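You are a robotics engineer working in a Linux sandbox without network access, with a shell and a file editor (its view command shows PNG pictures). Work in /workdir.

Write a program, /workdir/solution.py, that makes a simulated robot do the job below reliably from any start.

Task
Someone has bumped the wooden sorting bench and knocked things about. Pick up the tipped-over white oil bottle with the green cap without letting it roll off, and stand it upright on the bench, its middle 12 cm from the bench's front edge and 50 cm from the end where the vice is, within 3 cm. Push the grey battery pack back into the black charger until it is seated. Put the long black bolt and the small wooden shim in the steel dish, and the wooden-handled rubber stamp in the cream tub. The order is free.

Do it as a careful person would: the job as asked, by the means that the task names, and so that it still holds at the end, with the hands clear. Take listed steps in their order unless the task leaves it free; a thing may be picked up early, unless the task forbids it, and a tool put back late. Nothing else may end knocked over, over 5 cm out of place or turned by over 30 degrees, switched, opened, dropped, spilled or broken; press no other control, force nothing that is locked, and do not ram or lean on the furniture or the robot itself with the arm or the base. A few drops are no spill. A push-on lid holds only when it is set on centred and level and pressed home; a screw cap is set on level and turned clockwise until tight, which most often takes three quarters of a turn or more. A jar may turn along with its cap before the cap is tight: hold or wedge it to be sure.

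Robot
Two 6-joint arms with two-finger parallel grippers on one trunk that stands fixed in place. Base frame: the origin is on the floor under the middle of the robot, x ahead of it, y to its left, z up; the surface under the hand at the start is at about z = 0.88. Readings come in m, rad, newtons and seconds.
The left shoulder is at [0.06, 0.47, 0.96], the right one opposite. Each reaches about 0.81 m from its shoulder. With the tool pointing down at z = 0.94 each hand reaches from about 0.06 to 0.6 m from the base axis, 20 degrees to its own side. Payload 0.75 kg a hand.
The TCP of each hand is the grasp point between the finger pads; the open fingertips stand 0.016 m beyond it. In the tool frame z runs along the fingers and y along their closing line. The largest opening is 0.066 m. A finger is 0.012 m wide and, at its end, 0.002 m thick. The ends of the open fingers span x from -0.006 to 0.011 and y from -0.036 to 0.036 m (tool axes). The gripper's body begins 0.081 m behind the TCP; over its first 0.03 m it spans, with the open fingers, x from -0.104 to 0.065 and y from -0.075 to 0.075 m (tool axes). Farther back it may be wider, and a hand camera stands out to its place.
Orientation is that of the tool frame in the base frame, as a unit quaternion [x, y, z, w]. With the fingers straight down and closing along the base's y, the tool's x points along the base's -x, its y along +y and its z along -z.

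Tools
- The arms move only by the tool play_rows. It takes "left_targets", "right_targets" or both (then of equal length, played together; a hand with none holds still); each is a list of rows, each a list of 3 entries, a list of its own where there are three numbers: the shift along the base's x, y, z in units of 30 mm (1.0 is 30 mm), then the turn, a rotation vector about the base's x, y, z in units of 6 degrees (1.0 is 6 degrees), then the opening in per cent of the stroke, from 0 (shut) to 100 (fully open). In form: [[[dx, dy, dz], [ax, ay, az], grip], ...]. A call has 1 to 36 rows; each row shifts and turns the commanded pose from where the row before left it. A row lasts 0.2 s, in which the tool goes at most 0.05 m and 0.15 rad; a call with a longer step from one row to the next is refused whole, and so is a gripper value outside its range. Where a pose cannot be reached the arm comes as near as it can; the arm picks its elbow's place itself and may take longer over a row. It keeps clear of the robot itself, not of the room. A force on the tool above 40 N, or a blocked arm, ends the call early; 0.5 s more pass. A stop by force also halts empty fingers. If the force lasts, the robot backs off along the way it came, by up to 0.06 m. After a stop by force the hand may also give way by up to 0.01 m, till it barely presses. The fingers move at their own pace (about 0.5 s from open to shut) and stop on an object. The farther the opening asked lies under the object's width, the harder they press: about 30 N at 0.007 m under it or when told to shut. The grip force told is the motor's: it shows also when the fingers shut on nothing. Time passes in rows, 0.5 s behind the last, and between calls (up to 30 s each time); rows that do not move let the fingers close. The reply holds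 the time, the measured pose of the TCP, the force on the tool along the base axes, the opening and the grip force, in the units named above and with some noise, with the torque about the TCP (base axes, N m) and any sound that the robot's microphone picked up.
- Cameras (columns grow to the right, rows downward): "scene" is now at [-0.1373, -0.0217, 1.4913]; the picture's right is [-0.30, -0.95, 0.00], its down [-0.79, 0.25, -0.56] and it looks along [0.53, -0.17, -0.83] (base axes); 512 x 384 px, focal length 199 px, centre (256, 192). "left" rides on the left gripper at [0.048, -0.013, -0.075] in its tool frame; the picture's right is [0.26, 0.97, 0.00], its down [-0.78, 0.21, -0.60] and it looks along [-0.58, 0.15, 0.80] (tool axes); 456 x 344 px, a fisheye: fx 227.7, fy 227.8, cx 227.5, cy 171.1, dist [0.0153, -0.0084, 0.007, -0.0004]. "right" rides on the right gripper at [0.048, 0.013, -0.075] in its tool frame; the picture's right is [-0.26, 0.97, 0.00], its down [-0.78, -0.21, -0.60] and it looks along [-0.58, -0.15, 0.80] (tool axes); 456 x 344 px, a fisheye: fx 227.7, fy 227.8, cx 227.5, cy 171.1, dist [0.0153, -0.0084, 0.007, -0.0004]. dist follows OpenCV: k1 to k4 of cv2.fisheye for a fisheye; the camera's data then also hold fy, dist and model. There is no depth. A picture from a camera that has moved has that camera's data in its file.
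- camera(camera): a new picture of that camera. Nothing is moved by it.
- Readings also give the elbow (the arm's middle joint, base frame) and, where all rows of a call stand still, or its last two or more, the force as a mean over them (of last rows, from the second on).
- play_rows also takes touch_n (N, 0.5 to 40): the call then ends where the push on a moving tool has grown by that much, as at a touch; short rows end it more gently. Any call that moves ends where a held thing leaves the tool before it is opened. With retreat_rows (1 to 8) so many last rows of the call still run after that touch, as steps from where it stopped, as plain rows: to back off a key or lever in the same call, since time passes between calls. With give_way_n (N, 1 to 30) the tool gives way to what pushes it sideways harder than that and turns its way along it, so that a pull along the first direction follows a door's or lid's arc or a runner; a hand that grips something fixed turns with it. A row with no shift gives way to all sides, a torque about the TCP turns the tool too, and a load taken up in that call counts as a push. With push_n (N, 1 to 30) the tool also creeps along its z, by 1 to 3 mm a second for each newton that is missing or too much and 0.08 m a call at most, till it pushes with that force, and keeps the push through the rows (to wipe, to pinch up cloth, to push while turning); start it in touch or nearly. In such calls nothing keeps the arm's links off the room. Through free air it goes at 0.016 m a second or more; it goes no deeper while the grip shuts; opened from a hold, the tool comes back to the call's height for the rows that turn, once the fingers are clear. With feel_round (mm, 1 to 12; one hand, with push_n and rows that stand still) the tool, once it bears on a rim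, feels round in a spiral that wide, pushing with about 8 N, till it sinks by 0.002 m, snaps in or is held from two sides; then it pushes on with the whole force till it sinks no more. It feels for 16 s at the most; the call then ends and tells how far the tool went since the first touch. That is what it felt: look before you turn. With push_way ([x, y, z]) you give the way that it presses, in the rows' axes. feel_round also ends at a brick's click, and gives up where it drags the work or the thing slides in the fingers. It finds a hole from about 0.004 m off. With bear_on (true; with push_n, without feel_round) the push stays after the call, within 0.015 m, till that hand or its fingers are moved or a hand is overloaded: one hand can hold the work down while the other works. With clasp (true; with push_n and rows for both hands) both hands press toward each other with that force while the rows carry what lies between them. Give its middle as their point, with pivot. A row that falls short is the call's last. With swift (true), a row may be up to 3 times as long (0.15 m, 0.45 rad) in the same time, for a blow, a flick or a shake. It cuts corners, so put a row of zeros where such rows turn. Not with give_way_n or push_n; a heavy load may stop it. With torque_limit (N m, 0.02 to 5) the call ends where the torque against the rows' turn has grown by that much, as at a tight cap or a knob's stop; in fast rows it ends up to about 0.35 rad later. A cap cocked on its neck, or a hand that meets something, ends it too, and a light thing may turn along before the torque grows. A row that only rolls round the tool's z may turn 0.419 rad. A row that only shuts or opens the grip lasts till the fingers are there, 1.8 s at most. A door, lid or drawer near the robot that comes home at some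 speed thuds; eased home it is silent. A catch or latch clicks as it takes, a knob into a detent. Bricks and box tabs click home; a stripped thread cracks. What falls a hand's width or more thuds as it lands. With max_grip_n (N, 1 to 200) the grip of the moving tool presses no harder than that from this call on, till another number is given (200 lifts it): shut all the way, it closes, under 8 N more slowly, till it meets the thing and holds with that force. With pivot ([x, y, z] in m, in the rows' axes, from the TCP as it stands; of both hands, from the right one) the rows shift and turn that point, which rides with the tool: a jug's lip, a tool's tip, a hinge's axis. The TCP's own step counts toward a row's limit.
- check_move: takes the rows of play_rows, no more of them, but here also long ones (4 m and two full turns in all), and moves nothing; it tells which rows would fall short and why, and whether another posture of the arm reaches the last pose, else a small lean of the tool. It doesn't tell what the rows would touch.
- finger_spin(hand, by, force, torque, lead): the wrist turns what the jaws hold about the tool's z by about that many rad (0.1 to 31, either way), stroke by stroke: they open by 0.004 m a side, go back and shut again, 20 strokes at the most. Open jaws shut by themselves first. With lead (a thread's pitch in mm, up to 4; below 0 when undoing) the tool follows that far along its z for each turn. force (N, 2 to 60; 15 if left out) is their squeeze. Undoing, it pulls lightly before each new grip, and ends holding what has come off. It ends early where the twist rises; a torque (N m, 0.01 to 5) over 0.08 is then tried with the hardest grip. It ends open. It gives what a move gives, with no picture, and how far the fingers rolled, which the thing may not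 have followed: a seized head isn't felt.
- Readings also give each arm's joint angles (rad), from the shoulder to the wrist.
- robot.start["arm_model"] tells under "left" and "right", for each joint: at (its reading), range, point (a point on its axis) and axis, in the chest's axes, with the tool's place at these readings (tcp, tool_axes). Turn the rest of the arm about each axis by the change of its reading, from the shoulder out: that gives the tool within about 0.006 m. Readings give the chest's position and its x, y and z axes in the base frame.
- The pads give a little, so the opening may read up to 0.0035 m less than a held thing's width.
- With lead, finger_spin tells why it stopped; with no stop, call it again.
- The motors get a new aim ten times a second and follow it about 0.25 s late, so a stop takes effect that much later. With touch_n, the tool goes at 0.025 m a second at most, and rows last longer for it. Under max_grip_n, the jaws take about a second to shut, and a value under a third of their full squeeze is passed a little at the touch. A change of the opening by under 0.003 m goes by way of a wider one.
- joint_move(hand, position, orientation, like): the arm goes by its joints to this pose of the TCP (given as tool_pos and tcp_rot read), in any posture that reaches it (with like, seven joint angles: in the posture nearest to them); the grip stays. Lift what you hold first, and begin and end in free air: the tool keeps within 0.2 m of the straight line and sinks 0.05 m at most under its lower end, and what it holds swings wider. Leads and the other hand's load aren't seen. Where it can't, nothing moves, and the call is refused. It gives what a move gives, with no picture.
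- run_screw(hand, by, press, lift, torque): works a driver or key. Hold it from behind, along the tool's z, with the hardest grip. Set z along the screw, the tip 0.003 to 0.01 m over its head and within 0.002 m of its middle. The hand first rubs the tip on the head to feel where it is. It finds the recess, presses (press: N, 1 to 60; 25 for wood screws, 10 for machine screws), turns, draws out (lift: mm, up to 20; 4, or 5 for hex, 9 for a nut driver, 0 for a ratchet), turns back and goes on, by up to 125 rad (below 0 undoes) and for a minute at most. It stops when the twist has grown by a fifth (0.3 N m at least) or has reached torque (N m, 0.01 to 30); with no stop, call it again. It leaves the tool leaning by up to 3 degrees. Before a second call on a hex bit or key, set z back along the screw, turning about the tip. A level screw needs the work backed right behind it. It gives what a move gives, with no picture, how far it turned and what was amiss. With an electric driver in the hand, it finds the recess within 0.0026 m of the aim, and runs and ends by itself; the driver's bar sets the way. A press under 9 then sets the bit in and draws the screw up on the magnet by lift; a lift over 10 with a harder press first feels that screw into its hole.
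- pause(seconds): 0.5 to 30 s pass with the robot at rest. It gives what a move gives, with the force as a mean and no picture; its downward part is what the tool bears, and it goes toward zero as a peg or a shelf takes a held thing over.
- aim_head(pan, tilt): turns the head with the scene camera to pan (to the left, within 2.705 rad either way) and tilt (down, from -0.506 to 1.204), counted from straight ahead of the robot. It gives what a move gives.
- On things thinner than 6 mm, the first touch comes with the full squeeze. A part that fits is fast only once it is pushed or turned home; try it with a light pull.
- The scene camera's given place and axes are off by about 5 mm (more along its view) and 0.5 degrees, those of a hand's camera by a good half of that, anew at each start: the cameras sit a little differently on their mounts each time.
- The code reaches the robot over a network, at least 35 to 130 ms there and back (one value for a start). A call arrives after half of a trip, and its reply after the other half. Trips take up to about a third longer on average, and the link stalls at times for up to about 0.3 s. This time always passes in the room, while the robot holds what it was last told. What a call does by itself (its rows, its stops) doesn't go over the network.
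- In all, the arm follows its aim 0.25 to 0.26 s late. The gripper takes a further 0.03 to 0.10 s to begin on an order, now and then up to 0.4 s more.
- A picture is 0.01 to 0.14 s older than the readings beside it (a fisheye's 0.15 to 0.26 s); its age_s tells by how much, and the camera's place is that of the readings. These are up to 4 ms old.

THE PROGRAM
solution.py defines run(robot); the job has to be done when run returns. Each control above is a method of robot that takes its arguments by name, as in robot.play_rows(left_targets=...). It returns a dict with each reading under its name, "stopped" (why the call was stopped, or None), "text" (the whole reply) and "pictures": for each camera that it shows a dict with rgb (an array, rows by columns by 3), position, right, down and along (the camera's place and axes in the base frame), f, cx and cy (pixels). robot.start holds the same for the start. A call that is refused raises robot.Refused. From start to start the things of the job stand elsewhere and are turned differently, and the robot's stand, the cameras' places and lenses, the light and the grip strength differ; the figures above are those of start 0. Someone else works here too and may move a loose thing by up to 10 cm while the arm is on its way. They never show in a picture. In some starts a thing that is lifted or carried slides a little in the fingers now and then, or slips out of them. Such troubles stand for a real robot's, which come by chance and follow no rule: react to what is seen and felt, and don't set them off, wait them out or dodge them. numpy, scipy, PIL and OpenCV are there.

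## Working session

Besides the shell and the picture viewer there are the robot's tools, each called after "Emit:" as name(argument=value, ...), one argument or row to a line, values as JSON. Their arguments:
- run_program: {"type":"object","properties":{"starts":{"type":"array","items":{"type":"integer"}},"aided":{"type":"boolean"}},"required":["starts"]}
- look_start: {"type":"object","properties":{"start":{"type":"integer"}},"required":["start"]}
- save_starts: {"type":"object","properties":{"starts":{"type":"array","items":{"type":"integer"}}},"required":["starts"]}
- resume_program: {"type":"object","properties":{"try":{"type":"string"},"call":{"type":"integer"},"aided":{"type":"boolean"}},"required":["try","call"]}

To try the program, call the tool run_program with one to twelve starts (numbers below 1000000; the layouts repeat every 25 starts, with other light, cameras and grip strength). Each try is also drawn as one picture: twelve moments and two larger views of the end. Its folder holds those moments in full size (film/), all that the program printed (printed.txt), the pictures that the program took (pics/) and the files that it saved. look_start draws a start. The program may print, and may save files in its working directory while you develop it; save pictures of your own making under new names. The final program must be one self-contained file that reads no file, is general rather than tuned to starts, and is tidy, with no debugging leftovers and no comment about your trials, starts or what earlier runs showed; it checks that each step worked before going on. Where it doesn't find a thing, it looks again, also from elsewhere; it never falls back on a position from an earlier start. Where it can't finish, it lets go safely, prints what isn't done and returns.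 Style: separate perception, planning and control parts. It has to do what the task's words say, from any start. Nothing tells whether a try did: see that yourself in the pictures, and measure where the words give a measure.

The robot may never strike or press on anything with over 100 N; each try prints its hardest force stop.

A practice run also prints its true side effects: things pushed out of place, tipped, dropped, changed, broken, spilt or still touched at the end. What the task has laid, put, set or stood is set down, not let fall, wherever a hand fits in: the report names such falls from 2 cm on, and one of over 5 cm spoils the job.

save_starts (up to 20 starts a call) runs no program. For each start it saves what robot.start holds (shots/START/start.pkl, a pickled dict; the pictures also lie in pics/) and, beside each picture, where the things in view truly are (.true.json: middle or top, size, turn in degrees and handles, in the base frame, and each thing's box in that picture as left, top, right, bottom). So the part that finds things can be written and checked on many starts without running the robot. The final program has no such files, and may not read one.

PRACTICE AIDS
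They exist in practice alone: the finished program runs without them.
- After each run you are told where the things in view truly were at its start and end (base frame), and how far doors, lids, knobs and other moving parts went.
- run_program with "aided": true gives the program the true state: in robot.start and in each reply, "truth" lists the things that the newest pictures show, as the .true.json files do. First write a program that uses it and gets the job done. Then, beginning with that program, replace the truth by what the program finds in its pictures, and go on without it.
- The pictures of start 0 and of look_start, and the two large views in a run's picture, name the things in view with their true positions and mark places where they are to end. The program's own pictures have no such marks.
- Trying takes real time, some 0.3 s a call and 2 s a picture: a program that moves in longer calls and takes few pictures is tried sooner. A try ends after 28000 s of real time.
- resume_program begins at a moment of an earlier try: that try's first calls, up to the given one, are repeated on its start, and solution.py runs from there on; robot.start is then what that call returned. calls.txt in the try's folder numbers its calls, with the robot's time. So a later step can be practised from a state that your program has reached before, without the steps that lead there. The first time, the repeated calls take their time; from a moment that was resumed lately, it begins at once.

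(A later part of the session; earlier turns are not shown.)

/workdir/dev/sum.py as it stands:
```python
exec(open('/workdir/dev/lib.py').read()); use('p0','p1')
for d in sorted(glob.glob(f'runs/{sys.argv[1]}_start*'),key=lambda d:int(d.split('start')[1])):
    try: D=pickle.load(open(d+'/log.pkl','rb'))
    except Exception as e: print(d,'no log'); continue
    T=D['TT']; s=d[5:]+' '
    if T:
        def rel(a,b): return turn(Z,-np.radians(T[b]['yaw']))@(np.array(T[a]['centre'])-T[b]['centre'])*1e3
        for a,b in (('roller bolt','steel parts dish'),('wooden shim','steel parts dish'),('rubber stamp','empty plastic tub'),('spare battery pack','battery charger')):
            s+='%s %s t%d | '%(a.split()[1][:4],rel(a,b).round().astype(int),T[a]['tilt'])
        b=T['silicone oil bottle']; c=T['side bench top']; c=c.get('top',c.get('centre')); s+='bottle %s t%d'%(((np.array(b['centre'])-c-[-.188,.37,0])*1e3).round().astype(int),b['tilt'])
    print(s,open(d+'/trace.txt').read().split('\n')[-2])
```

```bash
cd /workdir; python3 dev/sum.py 022; awk '/ seat /{f=1} f' runs/022_start135/trace.txt | grep -v "look #.*\]$" | cut -c1-170 | head -230
```

```text
022_start54 bolt [ 2  4 -3] t87 | shim [-7  5  9] t9 | stam [ 0 -1 13] t0 | batt [-20  23   0] t90 | bottle [ 1 -3 61] t0 calls 379 pics 121 real 581 t 824.4
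022_start129 bolt [-20 -14  -2] t86 | shim [4 1 3] t0 | stam [ 0  0 13] t0 | batt [-22  20   1] t88 | bottle [ 0 -1 61] t0 calls 310 pics 111 real 518 t 756.9
022_start135 bolt [-13  -7  -3] t87 | shim [15 -3  3] t65 | stam [ 8 -5 13] t0 | batt [ 2 27 45] t79 | bottle [ 0 -1 61] t0 calls 679 pics 223 real 1062 t 1595.6
022_start154 bolt [ 5  4 -3] t87 | shim [-10  12   8] t8 | stam [-2  1 13] t0 | batt [-20  23   0] t90 | bottle [-1 -1 61] t0 calls 378 pics 131 real 581 t 863.1
022_start160 bolt [-6 16 -3] t87 | shim [11 -2  2] t73 | stam [ 3 -6 13] t0 | batt [-19  24   0] t90 | bottle [ 1 -2 61] t0 calls 394 pics 121 real 670 t 925.0
[230 t=581] seat charger right
[230 t=581] carry charger right
   held battery score 0.49 ('SLID', [1.5, 0.2, 3.1, 0.5, -0.5, -0.2]) gap 49.4
   look #82 corr [ 0.  0. -0.  0. -0.  0.] charger 1.4 (0.76)
   held battery score 0.50  gap 49.4
   look #83 corr [ 0.  0.  0. -0.  0.  0.] charger 1.5 (0.53)
   probe [-0.3 -1.2 27.5]
   probe [ 1.3 -1.  26.1]
   probe [ 3.7 -2.5 26.4]
   held battery score 0.50  gap 49.4
   look #84 corr [ 0.  0. -0. -0.  0. -0.] charger unchanged
   probe [ 0.9 -1.9 30. ]
   probe [-0.5 -2.3 23.4]
   probe [ 1.3 -2.3 21.8]
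   held battery score 0.48  gap 49.4
   look #85 corr [ 0. -0.  0. -0. -0. -0.] charger unchanged
   probe [-0.9 -1.3 26.6]
   probe [ 2.  -2.4 24.2]
   probe [ 4.2 -1.5 22.9]
   held battery score 0.48  gap 49.4
   look #86 corr [ 0. -0.  0.  0. -0. -0.] charger unchanged
   probe [ 1.2 -0.8 26.9]
   probe [ 0.8 -1.1 23.8]
   probe [ 1.4 -2.3 22. ]
   held battery score 0.49  gap 49.4
   look #87 corr [0. 0. 0. 0. 0. 0.] LOST charger
!! Starting the step afresh: the charger is not where it was.
[270 t=646] free_hands
[270 t=646] put_aside right
[270 t=646] carry right
   held battery score 0.59  gap 49.4
   held battery score 0.65  gap 49.4
   held battery score 0.65  gap 49.4
   held battery score 0.63  gap 49.4
   search 4 False {'charger': ([0.705, -0.3, 0.909], 0.73)}
   held battery score 0.61  gap 49.4
   held battery score 0.68  gap 49.4
[284 t=685] release right
[286 t=689] plan
   plan battery right  cost 3.5 tilt 45 41 q2 1.82 0.92 open 66
[286 t=689] inspect charger right
   confirm charger 2.4 mm score 0.69
[293 t=703] inspect battery right
   confirm battery 3.1 mm score 0.73
[297 t=711] plan
   plan battery right  cost 3.4 tilt 45 41 q2 1.81 0.93 open 66
[297 t=711] grip right
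   look #99 corr [ 0.5  0.2 -0.  -2.2 -3.4  0.5] battery 0.9 (0.77)
   look #100 corr [ 0.9 -0.8 -0.2 -0.5 -2.7 -1.3] battery 3.7 (0.67)
   held battery score 0.48  gap 51.1
[306 t=726] seat charger right
[306 t=726] carry charger right
   held battery score 0.50  gap 51.1
   look #102 corr [ 0. -0. -0. -0. -0.  0.] charger 0.6 (0.87)
   held battery score 0.48  gap 50.9
   look #103 corr [ 0.  0. -0.  0. -0.  0.] charger 1.5 (0.85)
   probe [-0.9 -1.6 25.3]
   probe [-1.6 -0.7 23. ]
   probe [-0.9 -1.3 22.8]
   held battery score 0.57 ('SLID', [-1.5, 0.3, 1.0, -0.2, -48.6, 0.5]) gap 50.9
   look #104 corr [ 0.  0. -0. -0. -0.  0.] charger 2.0 (0.79)
   probe [-0.1  0.2 26.2]
   probe [-0.2 -0.5 23.7]
   probe [-0.6 -0.8 22.8]
   held battery score 0.53  gap 50.7
   look #105 corr [ 0. -0. -0. -0.  0. -0.] charger 2.3 (0.76)
   probe [ 0.8 -0.5 25.2]
   probe [ 1.4  0.3 23.4]
   probe [ 2.  -1.1 22.7]
   held battery score 0.51  gap 50.7
   look #106 corr [ 0. -0.  0. -0. -0.  0.] charger 0.5 (0.80)
   probe [-0.2  3.4 26.3]
   probe [-0.4  1.8 23.3]
   probe [ 0.1  1.5 23.4]
   held battery score 0.53  gap 50.4
   look #107 corr [ 0. -0. -0. -0. -0.  0.] charger 3.5 (0.52)
   probe [-1.7  2.1 25.2]
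   probe [-2.7  0.3 22.2]
   probe [-1.6 -0.6 22.1]
   held battery score 0.50  gap 50.5
   look #108 corr [ 0.  0. -0. -0.  0.  0.] charger 4.6 (0.73)
   probe [ 0.9 -0.5 21.1]
   probe [ 0.5  0.5 22.7]
   probe [ 1.  -0.4 21.8]
!! Starting the step afresh: the socket is not felt where it is seen.
[360 t=817] free_hands
[360 t=817] put_aside right
[360 t=817] carry right
   held battery score 0.31  gap 50.3
   held battery score 0.32  gap 50.3
[366 t=835] release right
[368 t=840] plan
   plan battery right  cost 1.6 tilt 25 46 q2 0.99 1.04 open 66
[368 t=840] inspect charger right
   confirm charger 4.7 mm score 0.71
[375 t=855] inspect battery right
   look #115 corr [ 0.3 -0.8 -0.4 -0.5 -0.2 -3.3] charger 5.8 (0.54)
   confirm battery 1.3 mm score 0.44
[379 t=864] plan
   plan battery right  cost 1.6 tilt 25 46 q2 0.99 1.06 open 66
[379 t=864] grip right
   look #116 corr [-0.   0.6  0.1  0.5 -1.3  0.3] battery 4.4 (0.50)
   look #117 corr [ 0.3 -0.1 -0.3 -0.  -0.4 -0.9] battery unchanged
   held battery score 0.27  gap 50.0
   look #118 corr [ 0.3  0.   0.1 -0.6 -0.6 -1.1] charger 5.7 (0.58)
[388 t=883] seat charger right
[388 t=883] carry charger right
   held battery score 0.26  gap 50.0
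   look #119 corr [ 0.  0.  0.  0.  0. -0.] charger unchanged
   held battery score 0.25  gap 50.0
   look #120 corr [-0.1  0.1 -0.2 -0.2  0.5 -1. ] charger 10.9 (0.84)
   held battery score 0.27  gap 50.0
   look #121 corr [ 0. -0.  0. -0. -0.  0.] charger 2.5 (0.80)
   held battery score 0.28  gap 50.0
   look #122 corr [ 0. -0.  0.  0. -0.  0.] charger 1.5 (0.76)
   probe [ 0.1 -0.9 26.2]
   probe [ 0.  -1.7 24.5]
   probe [ 0.4 -2.1 24.5]
   held battery score 0.27  gap 50.0
   look #123 corr [ 0. -0.  0.  0.  0. -0.] charger 4.1 (0.74)
   probe [ 0.2 -1.1 27. ]
   probe [-0.3 -0.9 25. ]
   probe [ 0.5 -1.2 24.4]
   held battery score 0.27  gap 50.0
   look #124 corr [ 0.  0.  0.  0.  0. -0.] charger 2.9 (0.76)
   probe [-0.4  0.4 25.9]
   probe [-0.9  0.3 23.8]
   probe [ 0.7 -0.  24.2]
   held battery score 0.24  gap 50.0
   look #125 corr [ 0. -0.  0. -0. -0. -0.] charger 1.8 (0.53)
   probe [-0.4  0.7 26.4]
   probe [-0.2 -0.1 25. ]
   probe [-0.2 -0.9 24.2]
   held battery score 0.26  gap 50.0
   look #126 corr [ 0. -0.  0. -0. -0.  0.] charger 2.3 (0.76)
   probe [ 1.1  0.5 28.3]
   probe [ 0.8 -0.5 24.2]
   probe [ 1.4 -0.1 24.4]
   held battery score 0.27  gap 50.0
   look #127 corr [0. 0. 0. 0. 0. 0.] charger 2.7 (0.71)
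   probe [-2.6  0.4 23.7]
   probe [-3.1 -0.6 20.6]
   probe [-2.6 -1.1 20.1]
[447 t=989] push_home right
[454 t=1006] carry charger right
   held battery score 0.15  gap 49.7
   look #128 corr [ 0.  0.  0.  0. -0.  0.] charger 10.4 (0.72)
   held battery score 0.15  gap 49.7
   look #129 corr [ 0.  0. -0.  0. -0.  0.] charger 0.5 (0.73)
   held battery score 0.14  gap 49.7
   look #130 corr [ 0.  0.  0. -0. -0. -0.] charger 1.7 (0.81)
   probe [-0.1 -0.3 26.7]
   probe [ 0.5 -1.  25.1]
   probe [ 0.3 -1.  16.6]
[466 t=1024] push_home right
[473 t=1041] carry charger right
   held battery score 0.12  gap 49.7
   look #131 corr [ 0.  0.  0. -0.  0.  0.] charger 2.7 (0.86)
   held battery score 0.12  gap 49.7
   look #132 corr [ 0. -0.  0. -0. -0.  0.] charger 1.0 (0.75)
   probe [ 0.5 -0.1 28.3]
   probe [-0.5  0.2 23. ]
   probe [ 0.9 -0.3 17.5]
[481 t=1052] push_home right
[487 t=1066] release right
[489 t=1070] inspect battery right
   confirm battery LOST
!! Starting the step afresh: the battery is not where it was.
[494 t=1079] free_hands
   search 4 False {'battery': None}
   search 20 True {'battery': None}
   search 20 True {'battery': None}
   search 4 False {'battery': None}
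   search 20 True {'battery': None}
   search 20 True {'battery': None}
[678 t=1575] free_hands
!! Not done: the battery seated in the charger.
calls 679 pics 223 real 1062 t 1595.6
```

```bash
cd /workdir; cat dev/show.py; cat dev/t_swing.py; cat dev/t_seat.py; cat dev/t_true.py
```

```text
# usage: show.py run idx,idx,... [draw names] 
exec(open('/workdir/dev/lib.py').read()); use('p0','p1','p2','p3','p4')
D=loadrun(sys.argv[1]); idx=[int(i) for i in sys.argv[2].split(',')]; names=sys.argv[3].split(',') if len(sys.argv)>3 else []
P=[l for l in D['log'] if l['kind']=='pic']; K,V=views_of(dict(D,log=[P[i] for i in idx])); ims=[]; k=float(os.environ.get('K',1.4))
for v in V:
    im=cv2.resize(np.clip(255*(v.levelled/255)**.8,0,255).astype(np.uint8),None,fx=k,fy=k,interpolation=cv2.INTER_CUBIC); l=v.log; poses=dict(l.get('poses',{}))
    if l.get('held'): poses[l['held'][0]]=v.tool@l['held'][1]
    for n in names:
        if n in poses:
            o=Outline.of(MODELS[n],poses[n],v,[(MODELS[m],p) for m,p in poses.items() if m!=n])
            for p in (v.project(o.points)+.5)*k-.5: cv2.circle(im,tuple((p*16).astype(int)),14,(255,0,0),-1,cv2.LINE_AA,4)
    ims.append(im)
sheet(ims,'tmp/s.png',cols=int(os.environ.get('C',2)),labels=idx)
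exec(open('/workdir/dev/lib.py').read()); use('p0','p1','p2','p3','p4')
for run in sys.argv[1:]:
    D=loadrun(run); P=[l for l in D['log'] if l['kind']=='pic']; idx=[i for i,l in enumerate(P) if l['held0'] and l['held0'][0]=='battery' and l.get('focus')=='charger']
    K,V=views_of(dict(D,log=[P[i] for i in idx])); m=MODELS['battery']; print(run)
    for i,v in zip(idx,V):
        l=v.log; held=Held(*l['held0']); W=World(D['bench']); W.poses=l['poses']; others=W.bodies(); tool=v.tool
        t=[t for t in l['truth'] if t['name']=='spare battery pack']; axes=np.kron(np.eye(2),tool[:3,:3]); s='#%d true t%s est t%.0f |'%(i,t[0]['tilt'] if t else '?',np.degrees(np.arccos((tool@held.place)[2,2])))
        for swing,st in [(0,STEADY),(0,SLIDING)]+[(a,SWINGING) for a in(-.25,-.1,0,.1,.25)]:
            piv=pose(p=Gripper.PAD)
            sc,pl=fitted(m,[tool@piv@pose(turn(Y,swing))@inverse(piv)@held.place],[v],others,axes@st@axes.T,reaches=(5,3,2,1.5))
            if pl is not None:
                mv=difference(inverse(tool)@pl@inverse(held.place),np.eye(4)); s+=' %.2f(%+.0f t%.0f)'%(sc,np.degrees(mv[4]),np.degrees(np.arccos(pl[2,2])))
        print(s,flush=True)
exec(open('/workdir/dev/lib.py').read()); use('p0','p1','p2','p3','p4')
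for run in sys.argv[1:]:
    D=loadrun(run); K={h:Kinematics(h,D['start']) for h in ('right','left')}
    for l in D['log']:
        if l['kind']=='pic': K[l['side']].error=l['error']
    P=[l for l in D['log'] if l['kind']=='pic' and len(l.get('poses',{}))==8]; W=World(D['bench']); W.poses=dict(D['poses'])
    for n in('battery','charger','bottle'): W.poses[n]=P[0]['poses'][n]
    n='battery'; s=run
    for leg in range(2):
        t=time.time(); G=goals_seated(W,n,'charger'); p=plan_transfer(W,K.values(),n,G); r=None
        if leg==0 and (p is None or p.cost>4.5): r=plan_relay(W,K.values(),n,G,np.inf if p is None else p.cost-2,np.random.default_rng(0)); s+=' (direct %s)'%(p and round(p.cost,1))
        p=r or p
        if p is None: s+=' NONE'; break
        a=W.poses[n]@inverse(p.held.place); b=p.goal@inverse(p.held.place); qa,qb=p.kin.joints(a),p.kin.joints(shifted(b,.027*UP))
        s+=' | %s %s cost %.1f tilt %.0f %.0f q2 %.2f %.2f view %.0f w %.0f'%('RELAY' if r else '',p.kin.side,p.cost,np.degrees(np.arccos(-a[2,2])),np.degrees(np.arccos(-b[2,2])),qa[2],qb[2],np.degrees(np.arccos(-Gripper.SIGHT@p.held.place[:3,2])),p.held.width*1e3)
        W.poses[n]=p.goal
        if not r: break
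    print(s,flush=True)
# in-hand truth vs estimate: python3 dev/t_true.py run from to
exec(open('/workdir/dev/lib.py').read()); use('p0','p1','p2','p3','p4')
D=loadrun(sys.argv[1]); P=[l for l in D['log'] if l['kind']=='pic']
TN=dict(battery='spare battery pack',charger='battery charger',bottle='silicone oil bottle',stamp='rubber stamp',shim='wooden shim',bolt='roller bolt')
for i in range(int(sys.argv[2]),int(sys.argv[3])+1):
    l=P[i]; K,(v,)=views_of(dict(D,log=[l])); T={t['name']:t for t in l['truth']}; s=str(i)
    poses=dict(l.get('poses',{}))
    if l.get('held'): poses[l['held'][0]]=v.tool@l['held'][1]
    for n in sys.argv[4].split(','):
        if TN[n] in T and n in poses:
            t=T[TN[n]]; s+='  %s true-est %s tilt %s/%.0f yaw %s/%.0f'%(n,((np.array(t['centre'])-apply(poses[n],MODELS[n].middle))*1e3).round(0),t.get('tilt'),np.degrees(np.arccos(poses[n][2,2])),t.get('yaw'),np.degrees(np.arctan2(poses[n][1,0],poses[n][0,0])))
    print(s)
```

```bash
cd /workdir; cat src/p3b_fit.py; cat src/p2a_solids.py
```

```text
# ======================================================================================
# Perception: finding the things
# ======================================================================================


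def unhidden(points, eye, bodies):
    """Which points the eye sees past the given (shape, pose) bodies."""
    ways, far, seen = unit(eye - points), length(eye - points), np.ones(len(points), bool)
    for shape, place in bodies:
        middle, radius = apply(place, shape.middle), length(shape.half)
        along = ((middle - points) * ways).sum(-1)
        near = np.flatnonzero(seen & (length(points + np.clip(along, 0, far)[:, None] * ways - middle) < radius))
        if len(near):
            steps = along[near, None] + np.arange(-radius, radius, max(2.5 * MM, radius / 30))
            sight = points[near, None] + steps[..., None] * ways[near, None]
            between = (steps > 2 * MM) & (steps < far[near, None])
            seen[near] = ~(between & (shape.distance(apply(inverse(place), sight)) < -0.4 * MM)).any(1)
    return seen


def shown(view, points, bodies):
    visible = (sample(view.clear, view.project(points)) > 0) & (points[:, Z] > BENCH_Z - 2 * MM)
    visible[visible] = unhidden(points[visible], view.position, bodies)
    return visible


@dataclass
class Outline:
    """Pieces of a model's edges in one view: where, which way across them, and the materials before and behind."""
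    points: np.ndarray
    across: np.ndarray
    pixels: np.ndarray
    materials: np.ndarray

    @classmethod
    def of(cls, model, place, view, others):
        sight = unit(apply(inverse(place), view.position) - model.edge_points)
        facing = np.einsum('eij,ej->ei', model.edge_normals, sight)
        rim = (facing[:, 0] > 0) != (facing[:, 1] > 0)
        pick = np.flatnonzero(rim | (model.edge_marked & (facing.min(1) > 0.2)))
        rim, sight, facing, materials = rim[pick], sight[pick], facing[pick], model.edge_materials[pick]
        across = np.cross(model.edge_ways[pick], sight)
        outward = np.where(rim[:, None], model.edge_normals[pick].sum(1), np.diff(model.edge_inward[pick], axis=1)[:, 0])
        across *= np.sign((across * outward).sum(-1))[:, None]
        materials[rim, 0], materials[rim, 1] = materials[rim, facing[rim].argmax(1)], OTHER
        points = apply(place, model.edge_points[pick])
        pixels = length(across) / length(points - view.position) * view.focal[0]
        keep = shown(view, points, [(model, place)] + others) & (pixels > 0.2)
        return cls(points[keep], unit(across[keep]) @ place[:3, :3].T, np.minimum(pixels[keep], 5), materials[keep])

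    def measure(self, view, reach):
        """How far across each piece the picture's edge lies, how marked it is (0 to 1), and a pixel's size."""
        pixel = length(self.points - view.position) / view.focal[0]
        half = int(np.clip(reach / pixel.mean(), 2, 24)) + 4
        steps = np.arange(-half, half + 1)
        spots = view.project(self.points[:, None] + (steps * pixel[:, None])[..., None] * self.across[:, None])
        rgb = sample(view.levelled, spots)
        contrast = length(rgb[:, 2:] - rgb[:, :-2])[:, 2:-2]
        sharp = contrast / (contrast + 10 + 0.08 * length(rgb[:, 3:-3]))
        likeness = view.likeness(spots[:, :, None], self.materials[:, None])
        change = likeness[..., 0] - likeness[..., 1]
        before, behind = change[:, :-6] + change[:, 1:-5], change[:, 5:-1] + change[:, 6:]
        same = (self.materials[:, :1] == self.materials[:, 1:]) | (self.materials[:, :1] == OTHER)
        fitting = np.where(same, 0.4, 0.2 * likeness[:, 1:-5, 0] + 0.8 * np.clip((before - behind) / 2, 0, 1))
        clear = sample(view.clear, spots) > 0
        crest = (contrast[:, 1:-1] >= contrast[:, :-2]) & (contrast[:, 1:-1] > contrast[:, 2:])
        marked = (sharp * (0.05 + fitting) * clear[:, :-6] * clear[:, 6:])[:, 1:-1] * crest
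        best = np.argmax(marked * np.exp(-0.5 * (steps[4:-4] / (half - 3)) ** 2), 1)
        rows = np.arange(len(best))
        fine = np.clip(peak(contrast[rows, best + np.arange(3)[:, None]]), -0.5, 0.5)
        return (steps[4:-4][best] + fine) * pixel, marked[rows, best], pixel


def refine(model, place, views, others, stiffness, reaches):
    """Move a model onto its edges in the views. stiffness (6 x 6) ties its middle and axes to the given pose."""
    centred = pose(p=model.middle)
    first = place = place @ centred
    for reach in reaches:
        slopes, misses, spreads, weights = [], [], [], []
        for view in views:
            outline = Outline.of(model, place @ inverse(centred), view, others)
            if len(outline.points) > 3:
                miss, marked, pixel = outline.measure(view, reach)
                weight = np.minimum(marked / 0.35, 1) ** 2 * outline.pixels
                slopes.append(np.c_[outline.across, np.cross(outline.points - place[:3, 3], outline.across)])
                misses.append(miss), spreads.append(0.5 * pixel + 0.25 * MM)
                weights.append(weight * min(0.1, 25 / outline.pixels.sum()))
        if not slopes:
            break
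        slope, miss, spread, weight = map(np.concatenate, (slopes, misses, spreads, weights))
        step, offset = np.zeros(6), difference(place, first)
        for tolerance in np.linspace(reach / 2, reach / 8, 4):
            trust = weight / spread ** 2 / (1 + ((miss - slope @ step) / np.maximum(tolerance, spread)) ** 2) ** 2
            step = np.linalg.solve((slope.T * trust) @ slope + stiffness, (slope.T * trust) @ miss - stiffness @ offset)
        place = nudged(place, step)
    return place @ inverse(centred)


def visible_faces(model, place, view, others, most=250):
    """Points, materials and sizes in pixels of the model's faces that the view shows, and their share of its front."""
    sight = apply(inverse(place), view.position) - model.face_points
    size = model.face_areas * (model.face_normals * sight).sum(-1) / length(sight) ** 3 * view.focal[0] ** 2
    pick = np.flatnonzero((size > 0) & (model.face_materials != OTHER))
    stride = len(pick) // most + 1
    pick = pick[::stride]
    points = apply(place, model.face_points[pick])
    front = unhidden(points, view.position, [(model, place)])
    keep = front & shown(view, points, others)
    size = size[pick] * stride
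    return points[keep], model.face_materials[pick[keep]], size[keep], size[keep].sum() / (size[front].sum() + 1e-9)


def sight_value(model, place, view, others):
    """How much a view tells about a thing at this place: about 1 for the whole of it from 0.2 m."""
    far = length(apply(place, model.middle) - view.position)
    return visible_faces(model, place, view, others, 60)[3] ** 1.5 * min(1.5, (0.2 / far) ** 1.5)


def agreement(model, place, views, others):
    """How well the views bear out a thing at this place, by its colours and its edges on every side, from 0 to 1."""
    colours, sides = np.zeros((2, OTHER)), np.zeros((2, 6))
    for view in views:
        points, materials, size, share = visible_faces(model, place, view, others)
        outline = Outline.of(model, place, view, others)
        if share < 0.1 or len(outline.points) < 4:
            continue
        likeness = view.likeness(view.project(points), materials)
        colours += [np.bincount(materials, part, OTHER) for part in (likeness * size, size)]
        miss, marked, pixel = outline.measure(view, 2 * MM)
        support = np.clip(marked / 0.24 - 0.35, 0, 1) * np.exp(-0.5 * (miss / (pixel + 0.7 * MM)) ** 2)
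        side = np.argmax(outline.across @ np.c_[place[:3, :3], -place[:3, :3]], 1)
        sides += [np.bincount(side, part, 6) for part in (support * outline.pixels, outline.pixels)]
    if not colours[1].any():
        return 0.0
    colour, edges = (np.exp(np.average(np.log((found + 0.1 * sought + 1e-9) / (1.1 * sought + 1e-9)), weights=sought ** 0.5))
                     for found, sought in (colours, sides))
    return float(np.sqrt(colour) * edges)


class Search:
    """Proposes poses for things from the colours that the views agree on, in cells above a part of the bench."""

    CELL, LEVELS = 4 * MM, np.array([4, 11, 19, 28, 38, 50, 64, 85, 112]) * MM
    BORDER = 0.09

    def __init__(self, views, bench, low, high):
        self.bench = bench
        self.x, self.y = (np.arange(a - self.BORDER, b + self.BORDER, self.CELL) for a, b in zip(low, high))
        cells = apply(bench, self._cells(self.x, self.y)).astype(np.float32)
        self.colours, self.weights = [], []
        for view in views:
            pixels = view.project(cells)
            self.colours.append(view.colours(pixels))
            self.weights.append(sample(view.clear, pixels) / np.float32(0.02 + ((cells - view.position) ** 2).sum(-1)))
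        self.total = sum(self.weights) + 2

    def _cells(self, x, y):
        return np.stack(np.broadcast_arrays(x[:, None], y, self.LEVELS[:, None, None]), -1)

    def _template(self, model, place):
        """Weights for the cells round a thing: positive in it, negative in a shell about it."""
        side = np.arange(-22, 23) * self.CELL
        points = apply(inverse(place), self._cells(side, side))
        distance = model.distance(points)
        if model.hollow:
            rim = np.abs(points[..., Z] - 2 * model.half[Z] + 4 * MM) < 7 * MM
            distance = np.where(rim, (points @ model.walls[:, :3].T + model.walls[:, 3]).max(-1), FAR)
        inside, shell = distance < 0.7 * MM, (distance > 4 * MM) & (distance < 14 * MM)
        return inside / max(inside.sum(), 1) - 0.8 * shell / shell.sum()

    def seeds(self, model, count, free):
        """The likeliest poses of a model among those that free accepts."""
        table = PALETTE.table[[m for m in set(model.face_materials) if m != OTHER]].max(0) / np.float32(255)
        volume = sum(table[colours] * weights for colours, weights in zip(self.colours, self.weights)) / self.total
        shape = [cv2.getOptimalDFTSize(n) for n in volume.shape[1:]]
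        spectrum = fft.rfft2(np.float32(volume ** 2), shape)
        first = round(self.BORDER / self.CELL)
        found = []
        for rest in model.rests:
            upright = abs(rest[Z, Z]) > 0.99
            span = 2 * np.pi / (model.symmetry or np.inf) if upright else 2 * np.pi
            for yaw in np.arange(0, span + 1e-9, min(np.pi / 9, 0.012 / model.half.max())):
                place = pose(turn(Z, yaw)) @ rest
                kernel = fft.rfft2(np.float32(self._template(model, place)), shape)
                score = np.roll(fft.irfft2((spectrum * kernel.conj()).sum(0), shape), 22, (0, 1))
                score = score[first:len(self.x) - first, first:len(self.y) - first]
                for i, j in np.argwhere((score == cv2.dilate(score, np.ones((11, 11)))) & (score > 0.5 * score.max())):
                    found.append((score[i, j], self.bench @ shifted(place, [self.x[first + i], self.y[first + j], 0])))
        seeds = []
        for score, place in sorted(found, key=lambda pair: -pair[0]):
            if all(model.apart(place, seed) > 0.4 * model.half.max() for seed in seeds) and free(place):
                seeds.append(place)
                if len(seeds) == count:
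                    break
        return seeds


def best_views(model, place, views, others, count):
    values = np.array([sight_value(model, place, view, others) for view in views])
    return [views[i] for i in np.argsort(-values)[:count] if values[i] > 0.02]


def fitted(model, seeds, views, others, stiffness, accept=None, reaches=(12, 8, 5, 3, 2)):
    """The best of the accepted poses that the seeds lead to, as (agreement, pose)."""
    results = [(0.0, None)]
    for seed in seeds:
        chosen = best_views(model, seed, views, others, 7)
        place = refine(model, seed, chosen, others, stiffness, np.array(reaches) * MM)
        if accept is None or accept(place):
            results.append((agreement(model, place, chosen, others), place))
    return max(results, key=lambda result: result[0])


def lookalikes(model, place):
    """Poses that a fit could have mistaken for this one: slid a little, turned round, or lying on another side."""
    middle = apply(place, model.middle)
    longest = place[:3, np.argmax(model.half * (np.abs(place[Z, :3]) < 0.7))]
    ways = [longest, -longest] + ([np.cross(UP, longest), np.cross(longest, UP)] if np.ptp(model.half[:2]) < 0.01 else [])
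    poses = [shifted(place, 0.018 * way * [1, 1, 0]) for way in ways]
    for rest in model.rests:
        heading = np.arctan2(*(place[:3, :3] @ rest[:3, :3].T)[[Y, X], X])
        turned = [pose(turn(Z, heading + k * np.pi / 2), [*middle[:2], BENCH_Z]) @ rest for k in range(4)]
        poses += [other for other in turned if np.abs(model.distance(apply(inverse(place) @ other, model.hull))).max() < 0.015]
    distinct = [place]
    for other in poses:
        if all(model.apart(other, known) > 0.01 for known in distinct):
            distinct.append(other)
    return distinct[1:]


def identified(model, seeds, views, others, stiffness, accept=None):
    """As fitted, but also tried against the poses that look like the best one."""
    best = fitted(model, seeds, views, others, stiffness, accept)
    for _ in range(3):
        rival = fitted(model, lookalikes(model, best[1]), views, others, stiffness, accept) if best[0] else best
        if rival[0] < best[0] + 0.005:
            break
        best = rival
    return best
# ======================================================================================
# Models: the shapes of the things, of the bench's fittings and of the gripper
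# ======================================================================================

MM = 0.001
FAR = 0.06
MAX_GAP = 0.066
WOOD, WHITE, GREEN, ORANGE, OLIVE, BLACK, GREY, PLATE, CREAM, STEEL, SLATE, BLUE, OTHER = range(13)


class Solid:
    """A profile swept round a core rectangle: a box, a rounded block, a bowl or a body of revolution.

    The profile runs from the bottom outward and up, as (distance from the core, height, material of the
    surface from there on). The first and the last point are closed by flat faces. All sizes are in mm.
    Distances leave out a bowl's floor, so that they tell the room between its walls.
    """

    SPACING = 5 * MM

    def __init__(self, core, profile, at=(0, 0), underside=None):
        self.core, self.at = np.array(core) * MM, np.array([*at, 0]) * MM
        self.profile = np.array([p[:2] for p in profile]) * MM
        self.materials = [profile[0][2] if underside is None else underside] + [p[2] for p in profile]
        self.corner = np.array([-FAR, self.profile[:, 1].min() - FAR])
        outline = np.vstack([[-1, self.profile[0, 1]], self.profile, [-1, self.profile[-1, 1]]])
        if self.profile[-1, 1] < self.profile[:, 1].max():
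            outline[[0, -1]] = self.profile[[0, -1]] - [0, 1]
        out, up = (np.arange(low, high + FAR, MM) for low, high in zip(self.corner, self.profile.max(0)))
        cells = np.stack(np.meshgrid(out, up), -1)
        nearest, inside = np.full(cells.shape[:2], FAR), np.zeros(cells.shape[:2], bool)
        for a, b in zip(outline, outline[1:]):
            along = np.clip((cells - a) @ (b - a) / ((b - a) @ (b - a)), 0, 1)
            nearest = np.minimum(nearest, length(cells - a - along[..., None] * (b - a)))
            if a[1] != b[1]:
                crossing = a[0] + (cells[..., 1] - a[1]) * (b[0] - a[0]) / (b[1] - a[1])
                inside ^= ((a[1] > cells[..., 1]) != (b[1] > cells[..., 1])) & (cells[..., 0] < crossing)
        self.table = (np.where(inside, -nearest, nearest) - FAR).astype(np.float32)

    def distance(self, points):
        """Signed distance to the surface, up to FAR."""
        dx, dy = (np.abs(points[..., i] - self.at[i]) - self.core[i] for i in (X, Y))
        out = np.hypot(np.maximum(dx, 0), np.maximum(dy, 0)) + np.clip(np.maximum(dx, dy), -FAR + MM, 0)
        return sample(self.table, (np.stack([out, points[..., Z] - self.at[Z]], -1) - self.corner) / MM) + FAR

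    def moved(self, shift):
        twin = copy(self)
        twin.at = self.at + shift
        return twin

    def _ring(self):
        """Points round the core and the outward direction at each."""
        steps = int(np.clip(self.profile[:, 0].max() / 0.003 + 2, 2, 12))
        corners = self.core * [[1, 1], [-1, 1], [-1, -1], [1, -1], [1, 1]]
        ring = []
        for k, (here, ahead) in enumerate(zip(corners, corners[1:])):
            ring += [[*here, (k + i / steps) * np.pi / 2] for i in range(steps)]
            count = int(np.ceil(length(ahead - here) / self.SPACING))
            ring += [[*(here + (ahead - here) * i / count), (k + 1) * np.pi / 2] for i in range(count)]
        ring = np.array(ring)
        return ring[:, :2], np.c_[np.cos(ring[:, 2]), np.sin(ring[:, 2])]

    def mesh(self):
        """Vertices (levels, ring, 3), and the material of the band above each level."""
        knots = np.vstack([[0, self.profile[0, 1], 0], np.c_[self.profile, np.ones(len(self.profile))],
                           [0, self.profile[-1, 1], 0]])
        levels, materials = [], []
        for a, b, material in zip(knots, knots[1:], self.materials):
            count = int(np.ceil(length((b - a) * [1, 1, self.core.max()]) / self.SPACING))
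            levels += list(np.linspace(a, b, count, endpoint=False))
            materials += [material] * count
        out, up, scale = np.array(levels + [knots[-1]]).T[:, :, None, None]
        core, outward = self._ring()
        flat = scale * core + out * outward
        return np.concatenate([flat, np.broadcast_to(up, flat.shape[:2] + (1,))], -1) + self.at, np.array(materials)


def block(x, y, z):
    """A box between the given bounds, in mm."""
    return Solid([np.ptp(x) / 2 - 1, np.ptp(y) / 2 - 1], [(1, z[0], OTHER), (1, z[1], OTHER)], (np.mean(x), np.mean(y)))


def patch(half, at, height, around, material):
    """A flat rectangle of another material on a top face, in mm."""
    return Solid(np.subtract(half, 1), [(3.5, height - 0.6, around), (1, height, material)], at)


class Shape:
    """Solids that make up one body."""

    def __init__(self, *solids):
        self.solids = solids
        reach = [np.r_[s.core + s.profile[:, 0].max(), 0] for s in solids]
        low = np.min([s.at - r + UP * s.profile[:, 1].min() for s, r in zip(solids, reach)], 0)
        high = np.max([s.at + r + UP * s.profile[:, 1].max() for s, r in zip(solids, reach)], 0)
        self.middle, self.half = (low + high) / 2, (high - low) / 2

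    def distance(self, points):
        return np.min([solid.distance(points) for solid in self.solids], 0)


class Model(Shape):
    """A thing of the job: a shape with the faces and edges by which it is recognised.

    rests are the ways it can lie, as (axis, degrees) from upright; symmetry tells how many times it looks
    the same in a turn about its own z (0: always); marks are flat patches and recesses that only show;
    wobble is how far it may lean from a rest.
    """

    def __init__(self, *solids, marks=(), rests=((X, 0),), symmetry=1, wobble=0.015):
        super().__init__(*solids)
        self.marks, self.symmetry = marks, symmetry
        faces, edges = zip(*[self._features(*solid.mesh()) for solid in solids + tuple(marks)])
        faces, edges = np.vstack(faces), np.vstack(edges)
        faces = faces[(self.distance(faces[:, :3]) > -0.4 * MM) & (faces[:, 6] > 1e-8)]
        for mark in marks:
            faces = faces[(mark.distance(faces[:, :3]) > MM) | (faces[:, 7] == mark.materials[-1])]
        edges = edges[(self.distance(edges[:, :3]) > -0.4 * MM) & (length(edges[:, 3:6]) > 0.3 * MM)]
        self.face_points, self.face_normals, self.face_areas = faces[:, :3], faces[:, 3:6], faces[:, 6]
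        self.face_materials = faces[:, 7].astype(int)
        self.edge_points, self.edge_ways = edges[:, :3], edges[:, 3:6]
        self.edge_normals, self.edge_inward = edges[:, 6:12].reshape(-1, 2, 3), edges[:, 12:18].reshape(-1, 2, 3)
        self.edge_materials = edges[:, 18:].astype(int)
        ridge = (self.edge_normals.prod(1).sum(-1) < 0.6) & ((self.edge_inward[:, 0] * self.edge_normals[:, 1]).sum(-1) < 0)
        self.edge_marked = ridge | (edges[:, 18] != edges[:, 19])
        vertices = np.vstack([solid.mesh()[0].reshape(-1, 3) for solid in solids])
        hull = ConvexHull(vertices)
        self.hull, self.walls = vertices[hull.vertices], np.unique(hull.equations.round(4), axis=0)
        self.points = thinned(vertices, 4 * MM)
        self.rests = [self.resting(turn(axis, np.radians(angle))) for axis, angle in rests]
        self.tallest = max(apply(rest, self.hull)[:, Z].max() for rest in self.rests)
        self.hollow = self.distance(self.middle[None])[0] > 0.01
        self.slender = np.median(self.half) < 0.3 * self.half.max()
        self.unrest = np.diag(1 / np.array([0.02, 0.02, wobble * 0.05, wobble, wobble, 0.4]) ** 2)

    def apart(self, A, B):
        """How far the thing's points lie from each other in two poses, counting what looks the same as the same."""
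        corners = self.middle + np.vstack([np.diag(self.half), -np.diag(self.half)])
        if not self.symmetry:
            corners = corners[[2, 5]]
        twins = pose(turn(Z, np.linspace(0, 2 * np.pi, self.symmetry or 1, endpoint=False)))
        return length(apply(A @ twins, corners) - apply(B, corners)).max(-1).min()

    def resting(self, R):
        """The pose with these axes that stands on z = 0 with its middle over the origin."""
        return pose(R, [*-(R @ self.middle)[:2], -(self.hull @ R[Z]).min()])

    @staticmethod
    def _features(v, materials):
        ahead = np.roll(v, -1, 1)
        centres = (v[:-1] + v[1:] + ahead[:-1] + ahead[1:]) / 4
        areas = np.cross(ahead[1:] - v[:-1], v[1:] - ahead[:-1]) / 2
        kinds = np.broadcast_to(materials[:, None, None], centres.shape[:2] + (1,))
        face = np.concatenate([centres, unit(areas), length(areas)[..., None], kinds], -1)

        def edges(a, b, f, g):
            middle = (a + b) / 2
            return np.concatenate([middle, b - a, f[..., 3:6], g[..., 3:6], f[..., :3] - middle, g[..., :3] - middle,
                                   f[..., 7:], g[..., 7:]], -1).reshape(-1, 20)

        return face.reshape(-1, 8), np.vstack([edges(v[1:-1], ahead[1:-1], face[:-1], face[1:]),
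                                               edges(v[:-1], v[1:], np.roll(face, 1, 1), face)])


def thinned(points, spacing):
    """The outermost point in each cell of a grid."""
    points = points[np.argsort(-length(points - points.mean(0)))]
    return points[np.unique(np.round(points / spacing).astype(int), axis=0, return_index=True)[1]]


def box_points(a, b, spacing):
    """Points on the faces of the body between two rectangles, each (x from, x to, y from, y to, z) in mm."""
    a, b = np.array(a) * MM, np.array(b) * MM
    points = []
    for x0, x1, y0, y1, z in np.linspace(a, b, int(abs(b[4] - a[4]) / spacing) + 2):
        x, y = grid(np.linspace(x0, x1, int((x1 - x0) / spacing) + 2), np.linspace(y0, y1, int((y1 - y0) / spacing) + 2))
        on_face = np.isin(x, [x0, x1]) | np.isin(y, [y0, y1]) | (z in (a[4], b[4]))
        points.append(np.c_[x, y, np.full(len(x), z)][on_face])
    return np.vstack(points)


class Gripper:
    """The gripper in its tool frame. A finger's y counts from its pad."""

    FINGER = [(-1, 9, 0, 2.5, 16), (-8, 12.5, 0.5, 9, 0), (-21, 20, 4, 23, -30), (-29, 30, 6, 27, -48),
              (-23, 23, 6.5, 28, -60), (-23, 23, 6.5, 28, -73)]
    BODY = [((-24, 24, -76, 76, -73), (-24, 24, -76, 76, -98)), ((-42, 20, -22, 22, -87), (-42, 20, -22, 22, -133)),
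            ((-106, -90, -27, 27, -97), (-116, -42, -27, 27, -120)), ((-116, -42, -27, 27, -120), (-80, -42, -27, 27, -135)),
            ((-25, 25, -28, 28, -133), (-25, 25, -28, 28, -225))]
    CAMERA = ((24, 65, 0, 28, -71), (24, 65, 0, 28, -93))
    PAD = np.array([3, 0, 6]) * MM
    SIGHT = unit(PAD - np.array([48, 0, -75]) * MM)
    BODY_MARGIN = 5 * MM

    sections = [box_points(a, b, 5 * MM if a[4] > -20 else 9 * MM) for a, b in zip(FINGER, FINGER[1:])]
    body = np.vstack([box_points(a, b, 14 * MM) for a, b in BODY])

    @classmethod
    def fingers(cls, gap):
        """The convex sections of both fingers."""
        return [(section + [0, gap / 2, 0]) * [1, side, 1] for section in cls.sections for side in (1, -1)]

    @classmethod
    def lowest(cls, tools, gap):
        """The height of the fingers' lowest point in each of the given tool poses."""
        corners = np.array([(x, side * (y + gap / 2 / MM), z) for x0, x1, y0, y1, z in cls.FINGER
                            for x in (x0, x1) for y in (y0, y1) for side in (1, -1)]) * MM
        return (tools[..., Z, :3] @ corners.T).min(-1) + tools[..., Z, 3]

    @classmethod
    def points(cls, kin, gap):
        """Points on the whole gripper, and the extra room that each should keep."""
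        fingers = np.vstack(cls.fingers(gap))
        body = np.vstack([cls.body, box_points(*cls.CAMERA, 10 * MM) * [1, -kin.sign, 1]])
        return np.vstack([fingers, body]), np.r_[np.zeros(len(fingers)), np.full(len(body), cls.BODY_MARGIN)]


def clear_pixels(camera, lens, gap, load=None):
    """The pixels of a hand camera that show the room: inside the lens's circle, beside the fingers and their load."""
    mask = np.zeros(camera.size[::-1], np.uint8)
    cv2.circle(mask, tuple(camera.centre.astype(int)), 246, 1, -1)
    mask[[0, -1]] = mask[:, [0, -1]] = 0
    for section in Gripper.fingers(gap) + ([] if load is None else [load]):
        pixels = camera.pixels(apply(inverse(lens), section))
        cv2.fillConvexPoly(mask, cv2.convexHull(np.round(pixels).astype(np.int32)), 0)
    return cv2.erode(mask, np.ones((7, 7)))
```

```bash
cd /workdir; python3 dev/t_true.py 022_start135 79 135 battery,charger | cut -c1-200; K=1.0 C=3 python3 dev/show.py 022_start135 83,87,103,108,114,117,122,132,134 battery,charger
```

```text
79  battery true-est [ 1. -1.  1.] tilt 0/0 yaw -90.0/91  charger true-est [-1. -3.  0.] tilt 22/22 yaw 71.0/71
80  battery true-est [ 1. -1.  1.] tilt 0/0 yaw -90.0/90  charger true-est [-1. -3.  0.] tilt 22/22 yaw 71.0/71
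81  battery true-est [ 1. -1.  2.] tilt 0/0 yaw -90.0/90  charger true-est [-1. -3.  0.] tilt 22/22 yaw 71.0/71
82  battery true-est [ 1. -3. -0.] tilt 22/22 yaw -109.0/71  charger true-est [-1. -4.  0.] tilt 22/22 yaw 71.0/72
83  battery true-est [ 1. -2.  0.] tilt 22/22 yaw -109.0/72  charger true-est [-1. -3.  0.] tilt 22/22 yaw 71.0/71
84  battery true-est [ 0. -2. -0.] tilt 21/22 yaw -109.0/71  charger true-est [ 5.  6. -5.] tilt 7/22 yaw 72.0/71
85  battery true-est [ 1. -3. -0.] tilt 22/22 yaw -109.0/72  charger true-est [ 9.  6. -8.] tilt 4/22 yaw 72.0/71
86  battery true-est [ 1. -2. -0.] tilt 22/22 yaw -109.0/71  charger true-est [10.  6. -9.] tilt 4/22 yaw 72.0/71
87  battery true-est [ 1. -2.  0.] tilt 22/22 yaw -109.0/71
88  battery true-est [ 1. -3. -0.] tilt 18/18 yaw -117.0/64
89  battery true-est [-0. -2.  0.] tilt 25/25 yaw -21.0/159
90  battery true-est [ 1. -2. -0.] tilt 31/31 yaw -66.0/115
91  battery true-est [ 1. -4.  0.] tilt 34/33 yaw -121.0/59
92  battery true-est [-0. -2. -1.] tilt 0/0 yaw -76.0/105  charger true-est [-1. -3. -2.] tilt 3/4 yaw 72.0/73
93  battery true-est [-0. -2. -0.] tilt 0/0 yaw -76.0/105  charger true-est [-1. -3. -2.] tilt 3/4 yaw 72.0/73
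94  battery true-est [ 2. -2.  1.] tilt 0/0 yaw -75.0/105  charger true-est [-1. -3. -2.] tilt 3/4 yaw 72.0/73
95  battery true-est [ 2. -2.  1.] tilt 0/0 yaw -75.0/105  charger true-est [-1. -3. -2.] tilt 3/4 yaw 72.0/73
96  battery true-est [ 2. -2.  1.] tilt 0/0 yaw -75.0/105  charger true-est [-1. -3. -2.] tilt 3/4 yaw 72.0/73
97  battery true-est [ 2. -2.  1.] tilt 0/0 yaw -75.0/105  charger true-est [-0. -3. -0.] tilt 3/4 yaw 72.0/72
98  battery true-est [ 2. -2.  1.] tilt 0/0 yaw -75.0/105  charger true-est [-0. -3. -0.] tilt 3/4 yaw 72.0/72
99  battery true-est [-1. -3.  1.] tilt 0/0 yaw -75.0/106  charger true-est [-0. -3. -0.] tilt 3/4 yaw 72.0/72
100  battery true-est [-0. -2.  1.] tilt 0/0 yaw -75.0/113  charger true-est [-0. -3. -0.] tilt 3/4 yaw 72.0/72
101  battery true-est [-0. -1.  1.] tilt 1/1 yaw -74.0/113  charger true-est [-0. -3. -0.] tilt 3/4 yaw 72.0/72
102  battery true-est [ 1. -3.  0.] tilt 5/4 yaw -115.0/72  charger true-est [-1. -3. -0.] tilt 3/4 yaw 72.0/72
103  battery true-est [ 1. -3.  1.] tilt 5/4 yaw -115.0/72  charger true-est [-0. -3. -0.] tilt 3/4 yaw 72.0/71
104  battery true-est [-1. -2. -0.] tilt 2/1 yaw -115.0/72  charger true-est [-2. -2.  1.] tilt 4/4 yaw 73.0/72
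105  battery true-est [-0. -3.  1.] tilt 3/3 yaw -115.0/72  charger true-est [-1. -2.  1.] tilt 3/4 yaw 73.0/73
106  battery true-est [ 1. -2. -0.] tilt 3/4 yaw -113.0/73  charger true-est [ 0. -3. -0.] tilt 3/4 yaw 74.0/73
107  battery true-est [-0. -2.  0.] tilt 6/4 yaw -113.0/73  charger true-est [ 1. -3. -1.] tilt 2/4 yaw 74.0/70
108  battery true-est [-1. -2.  0.] tilt 7/4 yaw -116.0/70  charger true-est [-3. -2.  1.] tilt 3/4 yaw 74.0/73
109  battery true-est [-1. -2.  2.] tilt 80/75 yaw 90.0/-90  charger true-est [-3. -0.  1.] tilt 4/4 yaw 74.0/73
110  battery true-est [-0. -3.  2.] tilt 80/74 yaw 90.0/-90  charger true-est [-3. -0.  1.] tilt 4/4 yaw 74.0/73
111  battery true-est [-2. -1.  3.] tilt 90/75 yaw 90.0/-90  charger true-est [-3. -0.  1.] tilt 4/4 yaw 74.0/73
112  battery true-est [-2. -1.  3.] tilt 90/75 yaw 90.0/-90  charger true-est [-3. -0.  1.] tilt 4/4 yaw 74.0/73
113  battery true-est [-2. -1.  3.] tilt 90/75 yaw 90.0/-90  charger true-est [-3. -0.  1.] tilt 4/4 yaw 74.0/73
114  battery true-est [-2. -1.  3.] tilt 90/75 yaw 90.0/-90  charger true-est [-1. -3.  0.] tilt 4/4 yaw 74.0/75
115  battery true-est [-2. -1.  3.] tilt 90/75 yaw 90.0/-90  charger true-est [-4.  2.  0.] tilt 4/4 yaw 74.0/75
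116  battery true-est [ 1. -3.  3.] tilt 90/75 yaw 90.0/-86  charger true-est [-4.  2.  0.] tilt 4/4 yaw 74.0/75
117  battery true-est [ 1. -3.  3.] tilt 90/75 yaw 90.0/-86  charger true-est [-4.  2.  0.] tilt 4/4 yaw 74.0/75
118  battery true-est [ 0. -3.  3.] tilt 90/75 yaw 90.0/-86  charger true-est [0. 5. 0.] tilt 4/4 yaw 74.0/75
119  battery true-est [-3. -1.  1.] tilt 19/4 yaw -107.0/75  charger true-est [0. 5. 0.] tilt 4/4 yaw 74.0/75
120  battery true-est [-4. -4.  1.] tilt 25/12 yaw -32.0/150  charger true-est [-1. -5.  0.] tilt 4/4 yaw 74.0/74
121  battery true-est [-2. -1.  0.] tilt 19/4 yaw -108.0/74  charger true-est [-1. -3.  0.] tilt 4/4 yaw 74.0/75
122  battery true-est [-3. -1.  1.] tilt 19/4 yaw -106.0/75  charger true-est [-1. -2.  0.] tilt 4/4 yaw 74.0/74
123  battery true-est [-2. -1.  1.] tilt 19/4 yaw -108.0/74  charger true-est [-2. -2.  1.] tilt 4/4 yaw 76.0/76
124  battery true-est [-3. -1.  1.] tilt 19/4 yaw -105.0/76  charger true-est [ 0. -4.  0.] tilt 4/4 yaw 76.0/76
125  battery true-est [-2. -1.  1.] tilt 19/4 yaw -106.0/75  charger true-est [ 1. -3.  0.] tilt 4/4 yaw 77.0/76
126  battery true-est [-3. -1.  1.] tilt 19/4 yaw -105.0/76  charger true-est [-1. -2.  0.] tilt 4/4 yaw 78.0/77
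127  battery true-est [-3. -1.  1.] tilt 19/4 yaw -104.0/77  charger true-est [ 0. -2.  0.] tilt 4/4 yaw 79.0/78
128  battery true-est [-9. -1.  7.] tilt 47/4 yaw -102.0/78  charger true-est [-0. -3.  0.] tilt 4/4 yaw 76.0/76
129  battery true-est [-8. -0.  8.] tilt 48/4 yaw -104.0/76  charger true-est [ 0. -3.  0.] tilt 4/4 yaw 76.0/76
130  battery true-est [-9. -1.  8.] tilt 47/4 yaw -104.0/76  charger true-est [ 0. -3.  0.] tilt 4/4 yaw 76.0/75
131  battery true-est [-11.   0.  16.] tilt 77/4 yaw -105.0/75  charger true-est [-1. -3.  0.] tilt 4/4 yaw 75.0/75
132  battery true-est [-11.   0.  16.] tilt 76/4 yaw -105.0/75  charger true-est [-0. -3.  0.] tilt 4/4 yaw 75.0/75
133  battery true-est [-10.  -3.  16.] tilt 79/2 yaw -107.0/75  charger true-est [ 4. -4. -4.] tilt 0/4 yaw 76.0/75
134  battery true-est [-10.  -3.  16.] tilt 79/2 yaw -107.0/75  charger true-est [ 4. -4. -4.] tilt 0/4 yaw 76.0/75
135  charger true-est [ 4. -4. -4.] tilt 0/4 yaw 76.0/75
```

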